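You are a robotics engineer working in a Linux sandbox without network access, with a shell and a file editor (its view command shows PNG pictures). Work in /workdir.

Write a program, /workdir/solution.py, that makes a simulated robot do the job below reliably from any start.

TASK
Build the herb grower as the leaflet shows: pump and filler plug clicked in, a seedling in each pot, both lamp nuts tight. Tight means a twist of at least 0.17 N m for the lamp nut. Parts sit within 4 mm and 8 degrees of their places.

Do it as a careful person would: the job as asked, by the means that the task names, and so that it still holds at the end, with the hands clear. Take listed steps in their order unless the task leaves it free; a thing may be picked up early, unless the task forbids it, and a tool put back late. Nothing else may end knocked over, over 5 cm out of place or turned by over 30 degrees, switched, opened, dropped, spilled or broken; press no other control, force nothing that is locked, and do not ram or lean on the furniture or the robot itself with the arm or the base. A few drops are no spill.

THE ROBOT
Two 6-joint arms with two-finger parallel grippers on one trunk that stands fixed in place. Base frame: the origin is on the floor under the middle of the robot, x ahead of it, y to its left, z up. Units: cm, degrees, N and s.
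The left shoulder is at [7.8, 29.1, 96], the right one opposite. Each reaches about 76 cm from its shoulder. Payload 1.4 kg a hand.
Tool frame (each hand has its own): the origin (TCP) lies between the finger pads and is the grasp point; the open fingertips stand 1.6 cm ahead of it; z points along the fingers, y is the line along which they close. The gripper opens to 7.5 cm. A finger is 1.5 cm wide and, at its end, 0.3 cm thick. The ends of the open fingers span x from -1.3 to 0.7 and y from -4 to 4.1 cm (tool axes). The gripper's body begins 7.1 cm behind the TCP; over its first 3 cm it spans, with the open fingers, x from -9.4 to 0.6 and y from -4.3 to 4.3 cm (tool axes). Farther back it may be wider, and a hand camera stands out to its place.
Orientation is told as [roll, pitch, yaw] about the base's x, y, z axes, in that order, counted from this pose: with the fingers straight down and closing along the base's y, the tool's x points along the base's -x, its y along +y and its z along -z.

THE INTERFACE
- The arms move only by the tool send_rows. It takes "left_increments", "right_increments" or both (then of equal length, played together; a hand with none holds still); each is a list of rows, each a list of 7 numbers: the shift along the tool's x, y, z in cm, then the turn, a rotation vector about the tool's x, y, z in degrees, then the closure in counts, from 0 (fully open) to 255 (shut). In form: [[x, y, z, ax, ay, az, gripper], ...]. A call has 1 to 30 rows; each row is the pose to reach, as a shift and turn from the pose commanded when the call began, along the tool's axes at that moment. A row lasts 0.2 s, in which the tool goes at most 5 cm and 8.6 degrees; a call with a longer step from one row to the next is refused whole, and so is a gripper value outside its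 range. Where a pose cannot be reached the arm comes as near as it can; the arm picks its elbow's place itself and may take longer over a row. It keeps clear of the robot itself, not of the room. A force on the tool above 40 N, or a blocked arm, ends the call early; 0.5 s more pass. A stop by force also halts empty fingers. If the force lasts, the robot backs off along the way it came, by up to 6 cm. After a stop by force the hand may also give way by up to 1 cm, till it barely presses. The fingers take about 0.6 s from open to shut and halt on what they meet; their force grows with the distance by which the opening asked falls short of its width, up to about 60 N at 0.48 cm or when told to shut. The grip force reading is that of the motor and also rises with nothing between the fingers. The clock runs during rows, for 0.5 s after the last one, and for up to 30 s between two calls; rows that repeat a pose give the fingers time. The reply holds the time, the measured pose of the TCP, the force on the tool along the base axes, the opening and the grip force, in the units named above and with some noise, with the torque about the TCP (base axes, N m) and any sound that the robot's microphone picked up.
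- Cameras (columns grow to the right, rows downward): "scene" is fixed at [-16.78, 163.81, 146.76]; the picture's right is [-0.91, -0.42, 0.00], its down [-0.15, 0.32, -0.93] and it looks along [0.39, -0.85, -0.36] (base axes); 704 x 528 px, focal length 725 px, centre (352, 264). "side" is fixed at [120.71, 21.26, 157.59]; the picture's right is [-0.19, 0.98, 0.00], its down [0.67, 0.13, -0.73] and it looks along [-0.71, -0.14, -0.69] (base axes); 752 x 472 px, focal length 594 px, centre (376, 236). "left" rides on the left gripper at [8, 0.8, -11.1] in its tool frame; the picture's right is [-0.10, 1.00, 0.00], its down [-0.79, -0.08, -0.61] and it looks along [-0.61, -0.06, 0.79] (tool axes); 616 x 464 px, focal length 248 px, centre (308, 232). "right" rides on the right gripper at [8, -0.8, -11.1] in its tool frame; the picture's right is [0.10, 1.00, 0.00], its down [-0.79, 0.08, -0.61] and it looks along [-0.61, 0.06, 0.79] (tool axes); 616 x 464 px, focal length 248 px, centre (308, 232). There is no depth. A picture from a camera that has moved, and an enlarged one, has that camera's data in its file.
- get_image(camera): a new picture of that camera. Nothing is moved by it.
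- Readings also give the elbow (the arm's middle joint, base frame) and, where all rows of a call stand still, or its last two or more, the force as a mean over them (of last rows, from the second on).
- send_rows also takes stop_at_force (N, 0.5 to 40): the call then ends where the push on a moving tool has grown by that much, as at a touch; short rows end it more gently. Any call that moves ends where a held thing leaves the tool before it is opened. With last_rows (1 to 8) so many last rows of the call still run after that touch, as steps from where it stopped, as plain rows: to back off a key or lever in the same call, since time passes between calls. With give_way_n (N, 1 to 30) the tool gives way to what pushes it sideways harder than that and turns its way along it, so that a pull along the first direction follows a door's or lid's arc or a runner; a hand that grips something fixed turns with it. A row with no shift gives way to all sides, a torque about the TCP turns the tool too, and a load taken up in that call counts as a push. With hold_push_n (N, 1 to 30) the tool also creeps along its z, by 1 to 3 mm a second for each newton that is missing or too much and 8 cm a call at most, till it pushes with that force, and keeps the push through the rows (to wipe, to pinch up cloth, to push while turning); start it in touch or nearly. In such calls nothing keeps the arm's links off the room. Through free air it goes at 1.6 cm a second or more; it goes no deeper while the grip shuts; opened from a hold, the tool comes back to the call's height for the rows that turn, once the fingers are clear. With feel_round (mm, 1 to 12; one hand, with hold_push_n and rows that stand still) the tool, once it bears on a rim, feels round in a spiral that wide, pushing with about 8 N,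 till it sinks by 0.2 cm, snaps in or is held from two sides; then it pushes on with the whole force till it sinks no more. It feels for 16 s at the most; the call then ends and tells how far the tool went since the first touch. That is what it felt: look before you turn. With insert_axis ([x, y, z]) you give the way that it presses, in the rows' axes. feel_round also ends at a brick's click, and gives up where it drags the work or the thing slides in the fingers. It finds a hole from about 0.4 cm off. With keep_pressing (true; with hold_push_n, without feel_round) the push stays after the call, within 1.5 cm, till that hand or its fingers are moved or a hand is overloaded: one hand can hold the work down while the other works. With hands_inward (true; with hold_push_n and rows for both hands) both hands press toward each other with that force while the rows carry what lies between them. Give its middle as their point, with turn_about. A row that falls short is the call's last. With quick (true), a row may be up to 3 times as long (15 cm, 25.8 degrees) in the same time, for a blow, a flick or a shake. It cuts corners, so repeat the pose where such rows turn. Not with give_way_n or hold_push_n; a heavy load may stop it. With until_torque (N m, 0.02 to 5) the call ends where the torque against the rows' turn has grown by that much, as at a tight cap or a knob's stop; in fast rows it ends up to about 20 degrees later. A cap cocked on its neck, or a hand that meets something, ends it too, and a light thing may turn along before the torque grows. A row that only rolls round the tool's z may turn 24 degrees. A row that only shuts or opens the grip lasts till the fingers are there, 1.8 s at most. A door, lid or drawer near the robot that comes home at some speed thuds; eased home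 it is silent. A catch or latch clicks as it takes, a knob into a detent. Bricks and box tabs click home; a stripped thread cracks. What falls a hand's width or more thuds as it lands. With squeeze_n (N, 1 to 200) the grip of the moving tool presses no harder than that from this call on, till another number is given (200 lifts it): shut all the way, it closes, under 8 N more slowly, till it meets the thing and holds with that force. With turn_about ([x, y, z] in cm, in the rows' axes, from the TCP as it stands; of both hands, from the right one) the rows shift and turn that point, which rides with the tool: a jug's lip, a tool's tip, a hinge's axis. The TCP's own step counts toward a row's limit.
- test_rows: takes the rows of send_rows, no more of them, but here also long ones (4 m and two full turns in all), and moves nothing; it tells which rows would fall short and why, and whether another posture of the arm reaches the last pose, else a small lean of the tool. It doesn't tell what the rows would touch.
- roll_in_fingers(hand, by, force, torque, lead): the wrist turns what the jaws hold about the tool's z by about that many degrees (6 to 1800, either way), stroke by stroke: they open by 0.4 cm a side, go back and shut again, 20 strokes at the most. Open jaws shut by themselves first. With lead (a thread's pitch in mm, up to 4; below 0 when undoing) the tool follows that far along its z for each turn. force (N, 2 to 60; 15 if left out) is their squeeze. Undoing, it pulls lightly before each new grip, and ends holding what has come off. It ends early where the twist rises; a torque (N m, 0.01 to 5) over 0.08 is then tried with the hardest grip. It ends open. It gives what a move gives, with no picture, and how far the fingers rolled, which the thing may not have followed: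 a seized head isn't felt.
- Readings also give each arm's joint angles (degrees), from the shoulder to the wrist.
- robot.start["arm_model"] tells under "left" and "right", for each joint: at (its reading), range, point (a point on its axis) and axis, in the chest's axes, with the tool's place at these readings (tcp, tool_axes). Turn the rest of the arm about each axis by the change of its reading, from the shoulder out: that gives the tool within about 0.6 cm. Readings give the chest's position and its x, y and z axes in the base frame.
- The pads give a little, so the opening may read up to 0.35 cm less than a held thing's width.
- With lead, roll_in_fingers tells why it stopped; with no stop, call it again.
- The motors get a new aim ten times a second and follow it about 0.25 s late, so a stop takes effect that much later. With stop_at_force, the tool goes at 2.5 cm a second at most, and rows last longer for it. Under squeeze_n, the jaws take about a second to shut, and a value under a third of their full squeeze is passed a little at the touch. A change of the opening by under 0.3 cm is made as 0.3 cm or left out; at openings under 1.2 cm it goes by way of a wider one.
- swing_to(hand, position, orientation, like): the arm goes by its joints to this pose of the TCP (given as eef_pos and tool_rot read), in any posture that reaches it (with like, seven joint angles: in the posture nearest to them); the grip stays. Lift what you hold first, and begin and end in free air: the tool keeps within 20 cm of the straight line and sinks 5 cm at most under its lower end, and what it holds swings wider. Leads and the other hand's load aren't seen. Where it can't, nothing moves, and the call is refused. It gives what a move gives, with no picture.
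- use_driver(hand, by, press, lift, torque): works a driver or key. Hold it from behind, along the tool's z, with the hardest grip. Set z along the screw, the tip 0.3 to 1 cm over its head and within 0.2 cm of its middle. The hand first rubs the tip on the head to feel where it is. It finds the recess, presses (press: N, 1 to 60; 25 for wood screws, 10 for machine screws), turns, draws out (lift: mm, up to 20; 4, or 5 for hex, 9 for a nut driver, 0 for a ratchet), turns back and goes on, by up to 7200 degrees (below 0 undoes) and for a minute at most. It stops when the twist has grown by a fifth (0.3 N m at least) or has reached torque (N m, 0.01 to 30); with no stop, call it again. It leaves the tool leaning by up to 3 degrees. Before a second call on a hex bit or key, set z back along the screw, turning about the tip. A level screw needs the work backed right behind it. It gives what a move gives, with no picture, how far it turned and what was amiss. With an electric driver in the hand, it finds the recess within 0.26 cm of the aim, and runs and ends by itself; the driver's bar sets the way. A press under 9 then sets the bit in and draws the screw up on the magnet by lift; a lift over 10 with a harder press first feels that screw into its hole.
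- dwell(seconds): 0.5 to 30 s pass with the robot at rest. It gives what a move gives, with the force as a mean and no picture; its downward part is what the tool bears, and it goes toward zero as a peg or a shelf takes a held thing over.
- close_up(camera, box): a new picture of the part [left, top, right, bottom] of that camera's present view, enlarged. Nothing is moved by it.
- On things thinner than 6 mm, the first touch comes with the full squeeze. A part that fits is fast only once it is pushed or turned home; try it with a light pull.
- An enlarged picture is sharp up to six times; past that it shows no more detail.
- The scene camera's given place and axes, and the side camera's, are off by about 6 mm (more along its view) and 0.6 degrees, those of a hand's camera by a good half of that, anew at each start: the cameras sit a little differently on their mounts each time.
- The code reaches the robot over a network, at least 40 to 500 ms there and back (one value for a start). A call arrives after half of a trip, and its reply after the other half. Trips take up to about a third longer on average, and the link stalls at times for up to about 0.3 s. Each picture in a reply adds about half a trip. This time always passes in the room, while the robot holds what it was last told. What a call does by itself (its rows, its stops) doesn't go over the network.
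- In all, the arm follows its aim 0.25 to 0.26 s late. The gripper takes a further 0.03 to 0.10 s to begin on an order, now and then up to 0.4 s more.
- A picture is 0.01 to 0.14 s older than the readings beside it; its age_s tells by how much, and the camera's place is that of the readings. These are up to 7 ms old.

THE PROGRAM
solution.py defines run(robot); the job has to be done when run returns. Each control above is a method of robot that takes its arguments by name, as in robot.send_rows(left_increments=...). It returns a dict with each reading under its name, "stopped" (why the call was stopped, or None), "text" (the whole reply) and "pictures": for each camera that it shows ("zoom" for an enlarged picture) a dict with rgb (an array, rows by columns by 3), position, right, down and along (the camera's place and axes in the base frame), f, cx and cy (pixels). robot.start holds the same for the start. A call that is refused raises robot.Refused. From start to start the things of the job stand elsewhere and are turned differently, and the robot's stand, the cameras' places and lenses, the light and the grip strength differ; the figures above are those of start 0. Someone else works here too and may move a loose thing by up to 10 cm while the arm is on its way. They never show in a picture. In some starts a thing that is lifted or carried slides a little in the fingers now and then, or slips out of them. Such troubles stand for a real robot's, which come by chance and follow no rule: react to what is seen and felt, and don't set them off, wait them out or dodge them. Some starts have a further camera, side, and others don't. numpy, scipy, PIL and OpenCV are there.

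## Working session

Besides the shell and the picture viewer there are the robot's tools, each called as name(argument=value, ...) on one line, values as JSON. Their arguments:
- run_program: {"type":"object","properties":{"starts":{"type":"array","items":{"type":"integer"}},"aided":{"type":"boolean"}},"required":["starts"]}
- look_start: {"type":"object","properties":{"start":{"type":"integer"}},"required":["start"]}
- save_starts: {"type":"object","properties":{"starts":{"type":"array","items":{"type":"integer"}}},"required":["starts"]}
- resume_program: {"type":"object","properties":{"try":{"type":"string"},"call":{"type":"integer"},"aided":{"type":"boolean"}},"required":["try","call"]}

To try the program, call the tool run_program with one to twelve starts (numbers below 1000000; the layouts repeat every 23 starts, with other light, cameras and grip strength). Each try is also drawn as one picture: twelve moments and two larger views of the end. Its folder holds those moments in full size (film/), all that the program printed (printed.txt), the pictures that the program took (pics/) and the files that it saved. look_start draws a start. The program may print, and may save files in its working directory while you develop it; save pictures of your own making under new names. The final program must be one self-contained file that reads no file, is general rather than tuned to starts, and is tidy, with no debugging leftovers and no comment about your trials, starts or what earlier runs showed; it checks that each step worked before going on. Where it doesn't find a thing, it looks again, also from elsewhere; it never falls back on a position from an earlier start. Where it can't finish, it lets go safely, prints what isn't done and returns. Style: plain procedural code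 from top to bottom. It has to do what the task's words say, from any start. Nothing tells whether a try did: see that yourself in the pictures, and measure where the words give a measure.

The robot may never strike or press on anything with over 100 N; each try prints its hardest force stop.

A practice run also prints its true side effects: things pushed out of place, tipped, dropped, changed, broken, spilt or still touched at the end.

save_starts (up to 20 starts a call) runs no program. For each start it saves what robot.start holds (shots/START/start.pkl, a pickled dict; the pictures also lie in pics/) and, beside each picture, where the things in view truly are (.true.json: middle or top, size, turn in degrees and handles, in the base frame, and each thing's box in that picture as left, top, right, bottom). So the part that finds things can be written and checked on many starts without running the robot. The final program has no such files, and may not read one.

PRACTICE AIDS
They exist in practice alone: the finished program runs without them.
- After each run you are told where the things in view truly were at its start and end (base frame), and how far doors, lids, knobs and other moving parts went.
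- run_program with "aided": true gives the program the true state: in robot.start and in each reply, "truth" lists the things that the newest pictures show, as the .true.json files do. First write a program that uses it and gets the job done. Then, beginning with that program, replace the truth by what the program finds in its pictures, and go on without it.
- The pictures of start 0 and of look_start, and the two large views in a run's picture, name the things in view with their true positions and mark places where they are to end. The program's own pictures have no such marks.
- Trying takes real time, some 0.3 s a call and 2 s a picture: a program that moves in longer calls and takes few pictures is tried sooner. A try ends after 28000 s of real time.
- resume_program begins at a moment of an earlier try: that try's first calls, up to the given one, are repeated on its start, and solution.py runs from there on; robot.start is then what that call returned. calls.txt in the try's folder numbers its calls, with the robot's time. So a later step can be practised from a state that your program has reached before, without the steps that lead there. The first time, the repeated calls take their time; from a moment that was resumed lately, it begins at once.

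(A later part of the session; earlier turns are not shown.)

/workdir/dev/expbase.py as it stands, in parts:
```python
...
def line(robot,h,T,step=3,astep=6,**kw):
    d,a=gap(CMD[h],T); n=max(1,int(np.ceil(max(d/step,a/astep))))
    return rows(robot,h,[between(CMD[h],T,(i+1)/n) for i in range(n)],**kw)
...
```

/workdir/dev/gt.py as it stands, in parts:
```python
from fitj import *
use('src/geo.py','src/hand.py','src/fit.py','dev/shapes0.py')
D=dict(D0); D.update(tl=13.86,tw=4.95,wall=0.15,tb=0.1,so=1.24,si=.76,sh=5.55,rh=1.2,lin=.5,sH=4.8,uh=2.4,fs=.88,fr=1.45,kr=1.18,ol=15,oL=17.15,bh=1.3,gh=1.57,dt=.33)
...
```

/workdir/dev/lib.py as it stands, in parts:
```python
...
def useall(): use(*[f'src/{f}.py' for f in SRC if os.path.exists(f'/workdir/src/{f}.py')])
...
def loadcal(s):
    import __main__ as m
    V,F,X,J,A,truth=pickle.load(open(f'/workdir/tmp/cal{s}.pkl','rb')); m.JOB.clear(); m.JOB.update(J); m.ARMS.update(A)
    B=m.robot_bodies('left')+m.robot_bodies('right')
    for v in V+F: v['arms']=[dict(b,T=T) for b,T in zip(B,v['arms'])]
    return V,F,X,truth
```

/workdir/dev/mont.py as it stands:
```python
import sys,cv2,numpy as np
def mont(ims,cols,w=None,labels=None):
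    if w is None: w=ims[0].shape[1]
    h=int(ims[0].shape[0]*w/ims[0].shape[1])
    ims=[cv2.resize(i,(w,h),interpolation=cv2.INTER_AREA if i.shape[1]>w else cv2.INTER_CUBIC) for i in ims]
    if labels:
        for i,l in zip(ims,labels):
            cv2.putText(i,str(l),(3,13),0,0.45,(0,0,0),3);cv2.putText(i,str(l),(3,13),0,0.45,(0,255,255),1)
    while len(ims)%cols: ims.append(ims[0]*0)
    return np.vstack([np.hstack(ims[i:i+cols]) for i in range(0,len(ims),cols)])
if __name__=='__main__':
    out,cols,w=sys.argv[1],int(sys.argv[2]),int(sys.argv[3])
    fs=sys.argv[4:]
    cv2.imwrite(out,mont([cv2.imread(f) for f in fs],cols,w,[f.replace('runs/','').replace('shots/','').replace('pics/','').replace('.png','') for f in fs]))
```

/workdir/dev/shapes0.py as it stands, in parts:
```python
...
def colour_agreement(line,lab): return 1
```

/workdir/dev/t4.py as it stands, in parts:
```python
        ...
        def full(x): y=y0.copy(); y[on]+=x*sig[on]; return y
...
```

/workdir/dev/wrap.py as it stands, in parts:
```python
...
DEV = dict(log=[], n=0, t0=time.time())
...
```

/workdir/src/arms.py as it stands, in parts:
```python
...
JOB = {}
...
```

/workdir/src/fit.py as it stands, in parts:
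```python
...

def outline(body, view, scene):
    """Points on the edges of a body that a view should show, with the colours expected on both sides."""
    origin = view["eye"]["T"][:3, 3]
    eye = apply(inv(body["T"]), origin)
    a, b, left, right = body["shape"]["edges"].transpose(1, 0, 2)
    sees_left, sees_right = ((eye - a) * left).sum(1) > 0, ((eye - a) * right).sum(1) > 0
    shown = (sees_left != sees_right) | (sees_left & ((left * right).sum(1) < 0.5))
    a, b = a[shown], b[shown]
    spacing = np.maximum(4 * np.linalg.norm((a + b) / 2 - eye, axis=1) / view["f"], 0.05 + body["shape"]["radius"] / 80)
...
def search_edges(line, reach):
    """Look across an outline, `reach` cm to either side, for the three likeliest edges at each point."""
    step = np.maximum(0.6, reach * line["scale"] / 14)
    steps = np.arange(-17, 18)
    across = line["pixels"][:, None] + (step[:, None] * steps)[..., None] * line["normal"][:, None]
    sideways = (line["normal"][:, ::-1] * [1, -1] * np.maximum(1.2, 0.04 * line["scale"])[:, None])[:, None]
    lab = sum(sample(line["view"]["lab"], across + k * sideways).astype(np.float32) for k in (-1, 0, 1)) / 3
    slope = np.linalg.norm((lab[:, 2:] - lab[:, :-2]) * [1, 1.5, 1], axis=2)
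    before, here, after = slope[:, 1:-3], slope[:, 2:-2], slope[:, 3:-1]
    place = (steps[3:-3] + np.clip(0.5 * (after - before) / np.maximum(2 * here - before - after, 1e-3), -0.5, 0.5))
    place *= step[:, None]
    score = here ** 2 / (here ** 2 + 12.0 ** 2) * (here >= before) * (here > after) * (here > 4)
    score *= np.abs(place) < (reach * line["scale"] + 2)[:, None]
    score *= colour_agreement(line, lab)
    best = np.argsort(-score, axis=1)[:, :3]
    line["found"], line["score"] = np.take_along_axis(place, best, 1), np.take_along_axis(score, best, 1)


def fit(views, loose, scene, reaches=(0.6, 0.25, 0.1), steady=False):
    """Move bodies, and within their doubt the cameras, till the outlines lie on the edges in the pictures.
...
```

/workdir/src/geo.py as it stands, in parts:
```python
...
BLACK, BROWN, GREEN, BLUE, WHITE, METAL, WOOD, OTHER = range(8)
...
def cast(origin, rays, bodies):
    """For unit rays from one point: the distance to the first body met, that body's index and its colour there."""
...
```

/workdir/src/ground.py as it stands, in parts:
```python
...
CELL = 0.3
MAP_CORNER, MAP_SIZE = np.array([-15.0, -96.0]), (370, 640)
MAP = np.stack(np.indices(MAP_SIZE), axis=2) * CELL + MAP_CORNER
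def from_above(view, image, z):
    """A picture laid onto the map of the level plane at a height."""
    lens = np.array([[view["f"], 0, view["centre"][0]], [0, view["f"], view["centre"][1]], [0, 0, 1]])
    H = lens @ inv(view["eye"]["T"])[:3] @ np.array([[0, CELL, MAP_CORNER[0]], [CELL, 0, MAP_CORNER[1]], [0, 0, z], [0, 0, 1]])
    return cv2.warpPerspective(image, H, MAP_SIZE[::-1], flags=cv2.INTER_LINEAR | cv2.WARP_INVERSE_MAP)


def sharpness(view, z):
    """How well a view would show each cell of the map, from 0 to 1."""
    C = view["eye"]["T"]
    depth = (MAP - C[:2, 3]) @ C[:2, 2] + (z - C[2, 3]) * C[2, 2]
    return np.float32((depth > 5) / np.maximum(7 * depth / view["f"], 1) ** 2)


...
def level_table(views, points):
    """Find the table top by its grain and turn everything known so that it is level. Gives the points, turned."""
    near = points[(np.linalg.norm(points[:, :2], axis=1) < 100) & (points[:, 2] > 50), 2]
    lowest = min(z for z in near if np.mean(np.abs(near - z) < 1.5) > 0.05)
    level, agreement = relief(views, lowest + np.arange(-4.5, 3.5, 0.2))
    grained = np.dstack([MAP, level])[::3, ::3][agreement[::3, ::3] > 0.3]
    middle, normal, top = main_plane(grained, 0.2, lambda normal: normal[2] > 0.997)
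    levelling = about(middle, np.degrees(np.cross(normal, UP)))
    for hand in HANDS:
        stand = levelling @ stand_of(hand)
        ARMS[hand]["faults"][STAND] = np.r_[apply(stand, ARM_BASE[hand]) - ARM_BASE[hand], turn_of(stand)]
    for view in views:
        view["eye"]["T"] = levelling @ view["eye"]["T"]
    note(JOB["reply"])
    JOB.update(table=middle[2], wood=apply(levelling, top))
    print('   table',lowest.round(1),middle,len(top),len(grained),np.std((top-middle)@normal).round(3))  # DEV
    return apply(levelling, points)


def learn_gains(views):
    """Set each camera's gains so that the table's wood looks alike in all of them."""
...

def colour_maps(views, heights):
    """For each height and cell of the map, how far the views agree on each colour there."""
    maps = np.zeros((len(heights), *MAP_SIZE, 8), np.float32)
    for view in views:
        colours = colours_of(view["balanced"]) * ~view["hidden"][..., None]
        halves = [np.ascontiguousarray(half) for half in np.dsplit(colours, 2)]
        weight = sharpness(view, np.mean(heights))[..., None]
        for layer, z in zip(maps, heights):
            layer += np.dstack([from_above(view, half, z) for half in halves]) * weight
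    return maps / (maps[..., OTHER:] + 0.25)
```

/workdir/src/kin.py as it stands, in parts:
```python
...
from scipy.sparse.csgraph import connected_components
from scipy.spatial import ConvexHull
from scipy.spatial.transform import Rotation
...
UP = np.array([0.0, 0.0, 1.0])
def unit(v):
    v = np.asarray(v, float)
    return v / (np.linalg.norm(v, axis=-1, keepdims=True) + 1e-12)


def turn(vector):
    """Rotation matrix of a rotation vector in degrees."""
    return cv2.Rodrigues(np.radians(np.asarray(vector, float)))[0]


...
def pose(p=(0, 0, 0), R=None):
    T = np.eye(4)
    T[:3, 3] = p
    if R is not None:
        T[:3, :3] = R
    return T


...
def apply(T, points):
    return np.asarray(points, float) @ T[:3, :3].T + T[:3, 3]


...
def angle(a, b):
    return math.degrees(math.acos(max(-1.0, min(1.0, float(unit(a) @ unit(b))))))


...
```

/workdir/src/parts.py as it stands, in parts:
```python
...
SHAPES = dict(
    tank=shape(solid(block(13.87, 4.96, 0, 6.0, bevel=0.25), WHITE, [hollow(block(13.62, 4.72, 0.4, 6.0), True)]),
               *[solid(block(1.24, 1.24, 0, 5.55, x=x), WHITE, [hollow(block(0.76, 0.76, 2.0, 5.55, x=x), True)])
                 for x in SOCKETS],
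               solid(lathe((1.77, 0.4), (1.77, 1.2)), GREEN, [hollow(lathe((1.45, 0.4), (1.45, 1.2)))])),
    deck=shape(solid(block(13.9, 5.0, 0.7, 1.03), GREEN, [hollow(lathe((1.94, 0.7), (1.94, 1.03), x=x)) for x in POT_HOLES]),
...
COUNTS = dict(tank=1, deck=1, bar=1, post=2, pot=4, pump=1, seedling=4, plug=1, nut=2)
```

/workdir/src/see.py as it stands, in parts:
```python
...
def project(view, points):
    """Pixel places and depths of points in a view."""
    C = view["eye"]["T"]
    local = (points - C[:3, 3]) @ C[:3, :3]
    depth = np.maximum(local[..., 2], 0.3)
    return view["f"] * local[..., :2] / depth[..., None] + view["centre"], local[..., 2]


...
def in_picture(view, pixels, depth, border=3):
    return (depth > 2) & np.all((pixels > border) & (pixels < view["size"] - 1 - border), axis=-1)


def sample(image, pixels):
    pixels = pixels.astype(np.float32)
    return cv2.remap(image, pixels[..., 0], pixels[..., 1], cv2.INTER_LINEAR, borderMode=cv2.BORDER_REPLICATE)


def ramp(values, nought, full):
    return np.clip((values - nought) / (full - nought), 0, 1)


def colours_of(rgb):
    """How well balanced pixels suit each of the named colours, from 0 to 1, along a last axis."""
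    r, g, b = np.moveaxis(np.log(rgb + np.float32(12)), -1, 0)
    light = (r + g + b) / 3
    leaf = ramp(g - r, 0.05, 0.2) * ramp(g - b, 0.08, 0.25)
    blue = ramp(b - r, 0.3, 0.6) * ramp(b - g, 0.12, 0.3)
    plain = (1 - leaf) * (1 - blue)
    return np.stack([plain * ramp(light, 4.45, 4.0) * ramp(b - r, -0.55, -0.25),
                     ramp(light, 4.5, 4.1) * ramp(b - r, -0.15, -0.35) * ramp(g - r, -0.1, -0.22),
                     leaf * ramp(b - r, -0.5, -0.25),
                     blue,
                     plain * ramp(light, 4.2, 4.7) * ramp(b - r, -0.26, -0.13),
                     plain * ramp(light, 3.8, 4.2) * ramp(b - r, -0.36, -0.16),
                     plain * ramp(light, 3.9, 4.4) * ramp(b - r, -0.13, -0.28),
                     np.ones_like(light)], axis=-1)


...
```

View /workdir/start0/pics/000_side.png

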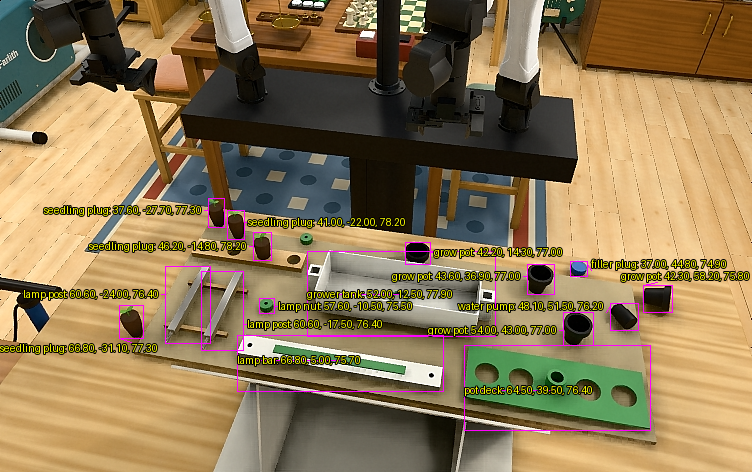

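```bash
cd /workdir && python - <<'E'
import re
s=open('src/fit.py').read()
a=s.index('    lab = sum(sample'); b=s.index('    before, here, after')
s=s[:a]+'''    rgb = sum(sample(line["view"]["balanced"], across + k * sideways) for k in (-1, 0, 1)) / 3
    slope = np.linalg.norm((rgb[:, 2:] - rgb[:, :-2]) @ CONTRASTS, axis=2)
'''+s[b:]
s=s.replace('''    score *= colour_agreement(line, lab)
''','''    suits = np.take_along_axis(colours_of(rgb), line["colours"][:, None], 2)
    score *= (0.15 + 0.85 * suits[:, :-6, 0]) * (0.15 + 0.85 * suits[:, 6:, 1])
''')
s=s.replace('''def outline(body''','''CONTRASTS = np.array([[0.33, 0.7, -0.35], [0.33, -0.7, -0.35], [0.33, 0.0, 0.7]], np.float32)


def outline(body''',1)
open('src/fit.py','w').write(s)
s=open('src/see.py').read()
s=s.replace('''    return np.stack([plain * ramp(light, 4.45, 4.0) * ramp(b - r, -0.55, -0.25),
                     ramp(light, 4.5, 4.1) * ramp(b - r, -0.15, -0.35) * ramp(g - r, -0.1, -0.22),
''','''    dark, ruddy = plain * ramp(light, 4.45, 4.0), ramp(r - g, 0.12, 0.26)
    return np.stack([dark * (1 - 0.3 * ruddy),
                     dark * (0.7 + 0.3 * ruddy),
''')
open('src/see.py','w').write(s)
s=open('src/ground.py').read()
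a=s.index('def colour_maps')
s=s[:a].rstrip()+'\n'
open('src/ground.py','w').write(s)
s=open('src/parts.py').read()
s+='''
# The tilts at which each part can rest, and the height over the table at which it is looked for.
RESTS = dict(tank=(0,), deck=(0,), bar=(0,), post=(90,), pot=(0, 75, 180), pump=(0, 92), seedling=(0, 80),
             plug=(0, 45, 90, 180), nut=(0, 90))
HEIGHTS = dict(tank=6.3, deck=1.9, bar=2.0, post=2.4, pot=2.8, pump=1.9, seedling=2.0, plug=1.6, nut=1.2)
'''
open('src/parts.py','w').write(s)
E
cat > src/find.py <<'E'


# ---------------------------------------------------------------- finding the parts

def middle_of(body):
    return apply(body["T"], body["shape"]["middle"])


def resting(kind, x, y, floor, tilt, yaw):
    """A part with its middle over a place, its axis tilted toward a direction and its lowest point on a floor."""
    form, R = SHAPES[kind], turn([0, 0, yaw]) @ turn([0, tilt, 0])
    middle = R @ form["middle"]
    return dict(kind=kind, shape=form, T=pose([x - middle[0], y - middle[1], floor - (form["points"] @ R[2]).min()], R))


def colour_map(views, z):
    """For each cell of the map at a height, how far the views agree on each colour there."""
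    total = np.zeros((*MAP_SIZE, 8), np.float32)
    for view in views:
        rgb = from_above(view, view["balanced"], z)
        weight = from_above(view, np.float32(~view["hidden"]), z) * sharpness(view, z)
        total[weight > 0.1] += colours_of(rgb[weight > 0.1]) * weight[weight > 0.1, None]
    return total / (total[..., OTHER:] + 0.1)


def likely_places(kind, colours, count):
    """Places and directions at which a colour map looks most like a part from above."""
    size = int(SHAPES[kind]["radius"] / CELL) + 8
    cells = (np.indices((2 * size + 1,) * 2).reshape(2, -1).T - size) * CELL
    rays = unit(np.c_[cells, np.full(len(cells), -500)])
    best, yaws = np.zeros(MAP_SIZE, np.float32), np.zeros(MAP_SIZE)
    for yaw in range(0, 180, 4) if size > 25 else (0,):
        seen = cast(500 * UP, rays, [resting(kind, 0, 0, 0, RESTS[kind][0], yaw)])[2].reshape(2 * size + 1, -1)
        inside = seen != OTHER
        around = ndimage.binary_dilation(inside, iterations=7) & ~ndimage.binary_dilation(inside, iterations=2)
        score = sum(cv2.filter2D(colours[..., colour] ** 2, -1, (seen == colour) / inside.sum() - around / around.sum())
                    for colour in np.unique(seen[inside]))
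        yaws[score > best] = yaw
        best = np.maximum(best, score)
    peaks = (best == ndimage.maximum_filter(best, 13)) & (best > max(0.15, 0.4 * best.max())) & JOB["on table"]
    return np.c_[MAP[peaks], yaws[peaks]][np.argsort(-best[peaks])[:count]]


def best_views(views, point, count=6):
    """The nearest views that show a point."""
    def shows(view):
        pixel, depth = project(view, point)
        return in_picture(view, pixel, depth, 10) and not view["hidden"][int(pixel[1]), int(pixel[0])]
    return sorted(filter(shows, views), key=lambda view: np.linalg.norm(view["eye"]["T"][:3, 3] - point) / view["f"])[:count]


def patches_of(views, point, radius, scene):
    """Bundles of sight lines round a point, with the colours seen and what the known things explain of them."""
    patches = []
    spacing = max(0.25, radius / 25)
    for view in views:
        origin = view["eye"]["T"][:3, 3]
        across = np.linalg.svd([point - origin])[2][1:]
        grid = np.mgrid[-radius:radius:spacing, -radius:radius:spacing].reshape(2, -1).T
        points = point + grid[np.linalg.norm(grid, axis=1) < radius] @ across
        pixels, depth = project(view, points)
        u, v = np.clip(np.round(pixels), 0, view["size"] - 1).astype(int).T
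        keep = in_picture(view, pixels, depth) & ~view["hidden"][v, u]
        rays, suits = unit(points[keep] - origin), colours_of(view["balanced"][v[keep], u[keep]])
        suits[:, OTHER] = 0.5
        depth, _, colour = cast(origin, rays, scene)
        patches.append(dict(origin=origin, rays=rays, suits=suits, depth=depth, area=spacing ** 2 / len(views),
                            explained=suits[np.arange(len(rays)), colour]))
    return patches


def likeness(body, patches):
    """How much more of the patches a body would explain, in cm2, and how well its colours suit."""
    gain, suited = 0.0, [[0.0]]
    for patch in patches:
        depth, _, colour = cast(patch["origin"], patch["rays"], [body])
        k = np.flatnonzero(depth < patch["depth"])
        suited.append(patch["suits"][k, colour[k]])
        gain += (suited[-1] - patch["explained"][k]).sum() * patch["area"]
    return gain, np.concatenate(suited).mean()


def identify(views, kinds, x, y, yaw):
    """The part, of one of these kinds, that best explains what the views show at a place; or None."""
    point = np.array([x, y, JOB["table"] + HEIGHTS[kinds[0]]])
    views = best_views(views, point)
    radius = max(SHAPES[kind]["radius"] for kind in kinds)
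    patches = patches_of(views, point, radius + 1.2, JOB["scene"])
    guesses = [resting(kind, x, y, JOB["table"] + floor, tilt, yaw + spin)
               for kind in kinds for tilt in RESTS[kind] for floor in ((1.6,) if kind == "post" else (0.1, 0.9))
               for spin in (range(0, 360, 30 if radius < 5 else 180) if tilt % 180 else (0,))]
    tried = []
    for guess in sorted(guesses, key=lambda guess: -likeness(guess, patches)[0]):
        if len(tried) < 6 and all(other["kind"] != guess["kind"] or angle(other["T"][:3, 2], guess["T"][:3, 2]) > 40
                                  for other in tried):
            fit(views, [(guess, (1.5, 1.5, 0.7, 40 / radius, 40 / radius, 30))], JOB["scene"], (1.0, 0.5, 0.25), True)
            guess["gain"], guess["suits"] = likeness(guess, patches)
            tried.append(guess)
    best = max(tried, key=lambda guess: guess["gain"] * (0.3 + guess["match"]))
    print('     ',round(x),round(y),len(views),*['%s %d g%.1f s%.2f m%.2f|'%(g['kind'],angle(g['T'][:3,2],UP),g['gain'],g['suits'],g['match']) for g in sorted(tried,key=lambda guess: -guess["gain"] * (0.3 + guess["match"]))[:3]])  # DEV
    return best if best["gain"] > 0.4 and best["suits"] > 0.6 and best["match"] > 0.4 else None


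def of_kind(*kinds):
    return [body for body in JOB["scene"] if body["kind"] in kinds]


def find_parts(views):
    """Add to the scene those missing parts that the views show."""
    for kinds in (("tank",), ("deck",), ("bar",), ("post",), ("plug",), ("nut",), ("pump", "pot", "seedling")):
        if all(len(of_kind(kind)) == COUNTS[kind] for kind in kinds):
            continue
        colours = colour_map(views, JOB["table"] + HEIGHTS[kinds[0]])
        for x, y, yaw in likely_places(kinds[0], colours, 2 * sum(COUNTS[kind] for kind in kinds) + 1):
            if all(math.dist(middle_of(body)[:2], (x, y)) > 2 for body in of_kind(*kinds)):
                JOB["scene"] += filter(None, [identify(views, kinds, x, y, yaw)])
        for kind in kinds:
            for extra in sorted(of_kind(kind), key=lambda body: -body["match"] * body["suits"])[COUNTS[kind]:]:
                forget(extra)


def forget(body):
    JOB["scene"] = [other for other in JOB["scene"] if other is not body]
E
python - <<'E'
s=open('/workdir/src/ground.py').read()
s=s.replace('''    JOB.update(table=middle[2], wood=apply(levelling, top))
''','''    JOB.update(table=middle[2], wood=apply(levelling, top))
    rim = ConvexHull(JOB["wood"][:, :2]).equations
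    JOB["on table"] = (MAP @ rim[:, :2].T + rim[:, 2]).max(2) < 4
''')
open('/workdir/src/ground.py','w').write(s)
s=open('/workdir/dev/lib.py').read()
s+='''
def overlay(view,bodies,scene=None,s=1):
    import __main__ as m
    im=cv2.resize(view['rgb'][...,::-1].copy(),None,fx=s,fy=s,interpolation=cv2.INTER_CUBIC)
    for b in bodies:
        l=m.outline(b,view,scene or bodies)
        if l:
            for q in (l['pixels']+0.5)*s-0.5: cv2.circle(im,(int(q[0]*16),int(q[1]*16)),10,(255,255,0),-1,cv2.LINE_AA,4)
    return im
NAMES={'grower tank':'tank','pot deck':'deck','grow pot':'pot','seedling plug':'seedling','lamp post':'post','lamp bar':'bar','water pump':'pump','filler plug':'plug','lamp nut':'nut'}
def tcentre(b):
    return apply(b['T'],[0,0,3.35] if b['kind']=='seedling' else b['shape']['middle'])
def compare(scene,truth):
    tank=[b for b in scene if b['kind']=='tank'][0]; tt=[t for t in truth if t['name']=='grower tank'][0]
    off=np.array(tt['centre'])-tcentre(tank); pairs=[]
    for t in truth:
        c=[b for b in scene if b['kind']==NAMES.get(t['name'])]
        b=min(c,key=lambda b:np.linalg.norm(tcentre(b)+off-t['centre'])) if c else None
        if b is None or np.linalg.norm(tcentre(b)+off-t['centre'])>3: print('  MISSING',t['name'],t['centre'],t['tilt']); continue
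        tilt=angle(b['T'][:3,2],UP)
        if abs(tilt-t['tilt'])>12: print('  TILT',t['name'],t['centre'],t['tilt'],round(tilt))
        pairs.append((b,t))
    return pairs
'''
open('/workdir/dev/lib.py','w').write(s)
E
cat > dev/t8.py <<'E'
from lib import *
useall()
for s in sys.argv[1:]:
    V,F,X,truth=loadcal(s); learn_gains(V+F); t=time.time()
    rim = ConvexHull(JOB["wood"][:, :2]).equations
    JOB["on table"] = (MAP @ rim[:, :2].T + rim[:, 2]).max(2) < 4
    find_parts(V); print('start',s,'t',round(time.time()-t),{k:len(of_kind(k)) for k in COUNTS if len(of_kind(k))!=COUNTS[k]})
    pairs=compare(JOB['scene'],truth)
    pickle.dump([(b['kind'],b['T']) for b in JOB['scene']],open(f'tmp/scene{s}.pkl','wb'))
E
OMP_NUM_THREADS=1 python dev/t8.py 0
```

```text
      51 12 6 tank 0 g102.8 s0.96 m0.84|
      64 39 6 deck 0 g54.3 s0.92 m0.88|
      64 44 6 deck 0 g-9.9 s0.57 m0.47|
      64 34 6 deck 0 g-11.1 s0.17 m0.54|
      66 4 6 bar 0 g26.6 s0.93 m0.97|
      64 3 6 post 90 g-0.8 s0.85 m0.00| post 89 g-1.0 s0.84 m0.00|
      64 -3 6 post 90 g0.8 s0.96 m0.55| post 89 g0.3 s0.97 m0.59|
      60 -18 6 post 93 g5.8 s0.77 m0.60| post 87 g5.1 s0.75 m0.55|
      60 -25 6 post 90 g5.3 s0.80 m0.74| post 88 g4.7 s0.78 m0.53|
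      47 19 6 post 83 g0.8 s0.96 m0.49| post 98 g0.8 s0.92 m0.49|
      36 44 6 plug 0 g2.6 s0.88 m0.98| plug 25 g2.5 s0.87 m0.73| plug 47 g2.5 s0.89 m0.68|
      39 -8 6 nut 1 g1.2 s0.75 m0.97| nut 118 g0.9 s0.70 m0.66| nut 61 g0.9 s0.70 m0.65|
      57 -11 6 nut 0 g1.8 s0.86 m0.97| nut 110 g1.7 s0.83 m0.78| nut 78 g1.7 s0.83 m0.74|
      68 51 6 nut 0 g-0.1 s0.23 m0.00| nut 84 g-0.1 s0.82 m0.52| nut 87 g-0.1 s0.77 m0.47|
      68 27 6 nut 98 g-0.1 s0.83 m0.44| nut 89 g-0.1 s0.79 m0.44| nut 99 g-0.1 s0.82 m0.57|
      61 45 6 nut 14 g0.0 s0.99 m0.34| nut 75 g-0.0 s0.93 m0.36| nut 72 g-0.0 s0.92 m0.40|
      43 36 6 pot 0 g6.6 s0.87 m0.98| pot 51 g5.3 s0.80 m0.48| pot 55 g4.5 s0.75 m0.42|
      49 52 6 pump 83 g3.7 s0.81 m0.52| pump 93 g3.6 s0.81 m0.52| pump 84 g3.4 s0.79 m0.50|
      41 14 6 pot 0 g8.9 s0.93 m0.99| pot 172 g6.5 s0.82 m0.42| pot 64 g6.4 s0.81 m0.36|
      53 42 6 pot 0 g8.4 s0.87 m0.98| pot 55 g5.4 s0.72 m0.44| pot 174 g5.8 s0.74 m0.36|
      42 57 6 pot 75 g6.0 s0.84 m0.97| pot 40 g5.2 s0.81 m0.46| pot 10 g4.3 s0.74 m0.42|
      12 -11 1 pot 75 g3.6 s0.84 m0.46| pot 80 g1.9 s0.83 m0.62| seedling 12 g2.5 s0.75 m0.36|
      37 -28 6 seedling 0 g4.8 s0.87 m0.94| seedling 72 g3.5 s0.76 m0.40| seedling 82 g2.8 s0.73 m0.28|
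      66 -32 6 seedling 2 g4.2 s0.84 m0.91| seedling 46 g3.3 s0.76 m0.57| seedling 52 g3.3 s0.75 m0.50|
      12 -1 1 pot 70 g5.4 s0.85 m0.53| pot 13 g5.2 s0.84 m0.32| seedling 18 g4.0 s0.78 m0.26|
      40 -22 6 seedling 0 g2.9 s0.76 m0.91| seedling 93 g0.9 s0.59 m0.29| seedling 73 g0.8 s0.57 m0.30|
start 0 t 18 {'seedling': 3}
  MISSING seedling plug [46.2, -14.8, 78.2] 0
  MISSING lamp post [60.6, -17.5, 76.4] 90
```

```bash
cd /workdir && python - <<'E'
s=open('src/find.py').read()
s=s.replace('("pump", "pot", "seedling")):','("pot", "pump", "seedling")):')
s=s.replace('best > max(0.15, 0.4 * best.max())','best > 0.12')
s=s.replace('''    """How much more of the patches a body would explain, in cm2, and how well its colours suit."""
    gain, suited = 0.0, [[0.0]]
''','''    """How much more of the patches a body would explain, and how much of them it would cover, in cm2."""
    gain, area = 0.0, 0.0
''')
s=s.replace('''        suited.append(patch["suits"][k, colour[k]])
        gain += (suited[-1] - patch["explained"][k]).sum() * patch["area"]
    return gain, np.concatenate(suited).mean()
''','''        gain += (patch["suits"][k, colour[k]] - patch["explained"][k]).sum() * patch["area"]
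        area += len(k) * patch["area"]
    return gain, area
''')
s=s.replace('guess["gain"], guess["suits"] =','guess["gain"], guess["area"] =').replace("g['suits']","g['gain']/(g['area']+.01)")
s=s.replace('best["gain"] > 0.4 and best["suits"] > 0.6 and best["match"] > 0.4','best["gain"] > 0.1 + 0.12 * best["area"] and best["match"] > 0.45')
s=s.replace('-body["match"] * body["suits"]','-body["match"] ** 2 * body["gain"] / body["area"]')
open('src/find.py','w').write(s)
s=open('src/ground.py').read()
s=s.replace('''    JOB.update(table=middle[2], wood=apply(levelling, top))
''','''    crowded = KDTree(top).query_ball_point(top, 6, return_length=True) > 30
    JOB.update(table=middle[2], wood=apply(levelling, top[crowded]))
''')
open('src/ground.py','w').write(s)
s=open('src/kin.py').read()
s=s.replace('import ConvexHull','import ConvexHull, KDTree')
open('src/kin.py','w').write(s)
s=open('dev/t8.py').read()
s=s.replace('''    rim = ''','''    top=JOB['wood']; JOB['wood']=top[KDTree(top).query_ball_point(top, 6, return_length=True) > 30]; print(JOB['wood'].min(0),JOB['wood'].max(0))
    rim = ''')
open('dev/t8.py','w').write(s)
E
export OMP_NUM_THREADS=1; (python dev/t8.py 0 3 4 5 8 12 > tmp/a.txt &  python dev/t8.py 14 16 17 19 20 21 > tmp/b.txt; wait); cat tmp/a.txt tmp/b.txt | grep -v '^      '
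```

```text
[ 30.9  -49.2   73.23] [95.7  72.3  73.63]
start 0 t 20 {}
[ 35.39 -59.1   72.93] [94.81 61.5  73.33]
start 3 t 17 {'nut': 1}
  MISSING lamp post [65.6, -34.0, 76.4] 90
  TILT lamp nut [43.2, -28.5, 75.1] 31 80
[ 30.   -52.8   73.37] [95.7  67.8  73.76]
start 4 t 21 {'nut': 1}
  MISSING lamp post [60.6, -22.5, 76.4] 90
[21.   -6.9  73.27] [95.7  95.7  73.66]
start 5 t 16 {'post': 0, 'pot': 0, 'pump': 0, 'plug': 0}
  MISSING grow pot [-2.8, 66.7, 77.0] 0
  MISSING grow pot [17.9, 66.7, 77.0] 0
  MISSING grow pot [20.3, 38.4, 76.1] 0
  MISSING grow pot [11.7, 52.6, 77.0] 0
  MISSING lamp post [62.3, 30.5, 76.4] 90
  MISSING lamp post [66.9, 25.9, 76.4] 90
  MISSING water pump [-2.1, 78.1, 75.3] 92
  MISSING filler plug [7.8, 63.9, 75.8] 0
[ 31.79 -43.8   72.41] [95.71 76.8  72.81]
start 8 t 26 {}
  MISSING lamp post [60.6, -19.0, 76.4] 90
[ 31.8  -53.7   72.76] [95.71 67.8  73.16]
start 12 t 37 {'seedling': 3}
  MISSING seedling plug [57.4, -37.9, 75.5] 80
  MISSING lamp post [60.6, -29.0, 76.4] 90
[ 30.89 -53.7   72.93] [94.81 66.9  73.33]
start 14 t 19 {'post': 1}
  MISSING lamp post [60.6, -29.0, 76.4] 90
[ 32.7  -43.8   73.03] [95.7  77.7  73.43]
start 16 t 18 {'post': 1}
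  MISSING lamp post [60.6, -12.5, 76.4] 90
[ 32.7  -53.7   72.98] [95.7  67.8  73.38]
start 17 t 20 {}
[ 30.89 -52.8   72.7 ] [95.71 67.8  73.1 ]
start 19 t 21 {}
  MISSING lamp post [60.6, -29.0, 76.4] 90
[ 31.79 -59.1   72.62] [95.71 63.3  73.01]
start 20 t 30 {}
[ 27.3  -18.6   72.53] [95.71 95.7  72.93]
start 21 t 36 {}
  MISSING lamp post [55.6, 6.0, 76.4] 90
  TILT filler plug [32.9, 71.5, 75.0] 9 29
```

```bash
cd /workdir && cat tmp/a.txt tmp/b.txt | grep -E 'post|^start' | cut -c1-110; cat > dev/t9.py <<'E'
from lib import *
useall()
rows=[]
for s in sys.argv[1:]:
    V,F,X,truth=loadcal(s); learn_gains(V+F)
    z=JOB['table']+0.5
    W=[from_above(v,np.float32(~v['hidden']),z)*sharpness(v,z)**2 for v in V]
    im=sum(from_above(v,v['balanced'],z)*w[...,None] for v,w in zip(V,W))/(sum(W)[...,None]+1e-3)
    im=np.clip(im,0,255).astype(np.uint8)[...,::-1].copy()
    top=JOB['wood']; c=KDTree(top).query_ball_point(top, 6, return_length=True) > 30
    for p,k in zip(((top[:,:2]-MAP_CORNER)/CELL).astype(int),c): im[min(p[0],369),min(p[1],639)]=(255,0,0) if k else (0,0,255)
    n=sum((w>0.2)*1 for w in W); rows.append(np.hstack([im,cv2.applyColorMap(np.uint8(np.clip(n*25,0,255)),cv2.COLORMAP_JET)]))
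cv2.imwrite('tmp/g.png',np.vstack(rows))
E
rm -f tmp/g.png; OMP_NUM_THREADS=1 python dev/t9.py 5 21 12
```

```text
      64 3 6 post 90 g-0.8 s-0.06 m0.00| post 89 g-1.0 s-0.07 m0.00|
      64 -3 6 post 90 g0.7 s0.05 m0.52| post 89 g0.3 s0.05 m0.60|
      60 -18 6 post 93 g5.8 s0.27 m0.61| post 87 g5.1 s0.25 m0.56|
      60 -25 6 post 90 g5.3 s0.30 m0.74| post 88 g4.7 s0.28 m0.54|
      47 19 6 post 83 g0.9 s0.07 m0.51| post 97 g0.8 s0.06 m0.48|
start 0 t 20 {}
      68 -8 6 post 90 g0.3 s0.03 m0.00| post 89 g0.2 s0.03 m0.00|
      68 -14 6 post 89 g1.3 s0.08 m0.78| post 90 g1.3 s0.09 m0.73|
      68 2 6 post 90 g0.8 s0.11 m0.86| post 90 g0.6 s0.09 m0.88|
      76 -11 6 post 88 g10.6 s0.48 m0.63| post 89 g10.6 s0.49 m0.62|
      64 -29 6 post 90 g4.6 s0.22 m0.84| post 86 g4.4 s0.23 m0.63|
start 3 t 17 {'nut': 1}
  MISSING lamp post [65.6, -34.0, 76.4] 90
      63 -1 6 post 90 g-0.1 s-0.01 m0.80| post 90 g-0.8 s-0.09 m0.56|
      63 -8 6 post 88 g0.7 s0.06 m0.71| post 88 g0.7 s0.04 m0.66|
      59 -22 6 post 90 g3.7 s0.19 m0.85| post 88 g3.2 s0.17 m0.64|
      71 -5 6 post 90 g11.1 s0.48 m0.78| post 87 g11.1 s0.48 m0.74|
      59 -29 6 post 90 g4.5 s0.22 m0.83| post 87 g4.6 s0.23 m0.53|
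start 4 t 21 {'nut': 1}
  MISSING lamp post [60.6, -22.5, 76.4] 90
      50 50 6 post 89 g0.5 s0.04 m0.89| post 90 g0.4 s0.03 m0.92|
      52 53 6 post 89 g-1.2 s-0.13 m0.76| post 89 g-1.4 s-0.14 m0.75|
      56 44 6 post 89 g0.9 s0.06 m0.86| post 90 g0.7 s0.05 m0.79|
      58 47 6 post 90 g0.8 s0.06 m0.73| post 89 g0.5 s0.04 m0.78|
      44 56 6 post 89 g0.4 s0.04 m0.77| post 89 g0.2 s0.02 m0.97|
start 5 t 16 {'post': 0, 'pot': 0, 'pump': 0, 'plug': 0}
  MISSING lamp post [62.3, 30.5, 76.4] 90
  MISSING lamp post [66.9, 25.9, 76.4] 90
      64 8 6 post 89 g0.2 s0.03 m0.85| post 89 g0.2 s0.02 m0.78|
      61 -20 6 post 90 g5.4 s0.24 m0.75| post 85 g5.6 s0.27 m0.54|
      61 -13 6 post 90 g4.3 s0.21 m0.84| post 89 g3.9 s0.20 m0.68|
      47 11 6 post 89 g-0.0 s-0.00 m0.61| post 88 g-0.0 s-0.00 m0.57|
      73 5 6 post 89 g12.7 s0.49 m0.63| post 89 g12.1 s0.47 m0.66|
start 8 t 26 {}
  MISSING lamp post [60.6, -19.0, 76.4] 90
      64 -2 6 post 93 g0.3 s0.03 m0.72| post 91 g-1.6 s-0.10 m0.92|
      61 -23 6 post 90 g4.0 s0.21 m0.79| post 88 g3.7 s0.21 m0.59|
      47 2 6 post 86 g0.2 s0.01 m0.72| post 91 g0.2 s0.01 m0.71|
      61 -29 6 post 90 g3.5 s0.15 m0.80| post 86 g4.1 s0.19 m0.51|
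      73 -5 6 post 88 g9.7 s0.46 m0.73| post 89 g10.1 s0.48 m0.67|
start 12 t 37 {'seedling': 3}
  MISSING lamp post [60.6, -29.0, 76.4] 90
      63 -2 6 post 90 g0.4 s0.06 m0.86| post 90 g0.2 s0.05 m0.86|
      63 -8 6 post 92 g1.0 s0.06 m0.58| post 90 g0.6 s0.06 m0.68|
      59 -23 6 post 90 g5.0 s0.24 m0.75| post 86 g4.8 s0.26 m0.52|
      46 2 6 post 90 g0.5 s0.03 m0.67| post 89 g0.3 s0.02 m0.66|
      46 14 6 post 90 g0.5 s0.03 m0.55| post 88 g0.3 s0.02 m0.51|
start 14 t 19 {'post': 1}
  MISSING lamp post [60.6, -29.0, 76.4] 90
      65 11 6 post 90 g0.6 s0.05 m0.94| post 89 g-0.8 s-0.04 m0.95|
      65 8 6 post 90 g0.3 s0.02 m0.93| post 89 g-1.2 s-0.07 m0.00|
      61 -20 6 post 90 g4.8 s0.23 m0.76| post 86 g5.1 s0.26 m0.54|
      65 1 6 post 90 g0.5 s0.04 m0.71| post 88 g0.5 s0.03 m0.56|
      48 11 6 post 91 g-0.7 s-0.03 m0.52| post 88 g-0.7 s-0.03 m0.55|
start 16 t 18 {'post': 1}
  MISSING lamp post [60.6, -12.5, 76.4] 90
      65 -2 6 post 90 g-0.3 s-0.01 m0.00| post 89 g-0.3 s-0.02 m0.00|
      65 -8 6 post 89 g0.8 s0.06 m0.75| post 90 g0.7 s0.05 m0.74|
      62 -29 6 post 90 g3.9 s0.17 m0.72| post 86 g4.1 s0.20 m0.57|
      62 -22 6 post 90 g3.8 s0.18 m0.77| post 85 g4.1 s0.21 m0.52|
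      48 2 6 post 90 g0.3 s0.02 m0.62| post 89 g0.2 s0.01 m0.63|
start 17 t 20 {}
      64 0 6 post 92 g0.0 s0.00 m0.74| post 90 g-1.3 s-0.08 m0.00|
      72 -4 6 post 88 g9.9 s0.49 m0.76| post 90 g10.1 s0.49 m0.70|
      60 -22 6 post 90 g3.8 s0.19 m0.84| post 87 g3.7 s0.21 m0.63|
      46 15 6 post 91 g0.3 s0.02 m0.50| post 87 g-0.2 s-0.02 m0.47|
      46 2 6 post 90 g0.3 s0.02 m0.73| post 86 g0.2 s0.02 m0.69|
start 19 t 21 {}
  MISSING lamp post [60.6, -29.0, 76.4] 90
      64 -6 6 post 91 g0.6 s0.04 m0.83| post 92 g0.4 s0.03 m0.80|
      64 -13 6 post 87 g1.0 s0.06 m0.67| post 90 g0.9 s0.05 m0.67|
      61 -28 6 post 90 g4.6 s0.20 m0.81| post 87 g5.1 s0.24 m0.53|
      61 -34 6 post 90 g4.3 s0.18 m0.80| post 89 g3.8 s0.18 m0.59|
      47 10 6 post 94 g0.1 s0.01 m0.57| post 86 g-0.6 s-0.04 m0.43|
start 20 t 30 {}
      60 35 6 post 89 g0.3 s0.03 m0.82| post 90 g0.2 s0.02 m0.84|
      60 44 6 post 88 g0.3 s0.04 m0.64| post 89 g0.2 s0.03 m0.73|
      68 30 6 post 89 g13.1 s0.49 m0.49| post 89 g12.5 s0.47 m0.51|
      56 13 6 post 90 g5.0 s0.22 m0.88| post 89 g4.3 s0.19 m0.69|
      68 34 6 post 88 g3.2 s0.48 m0.67| post 90 g2.9 s0.47 m0.69|
start 21 t 36 {}
  MISSING lamp post [55.6, 6.0, 76.4] 90
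```

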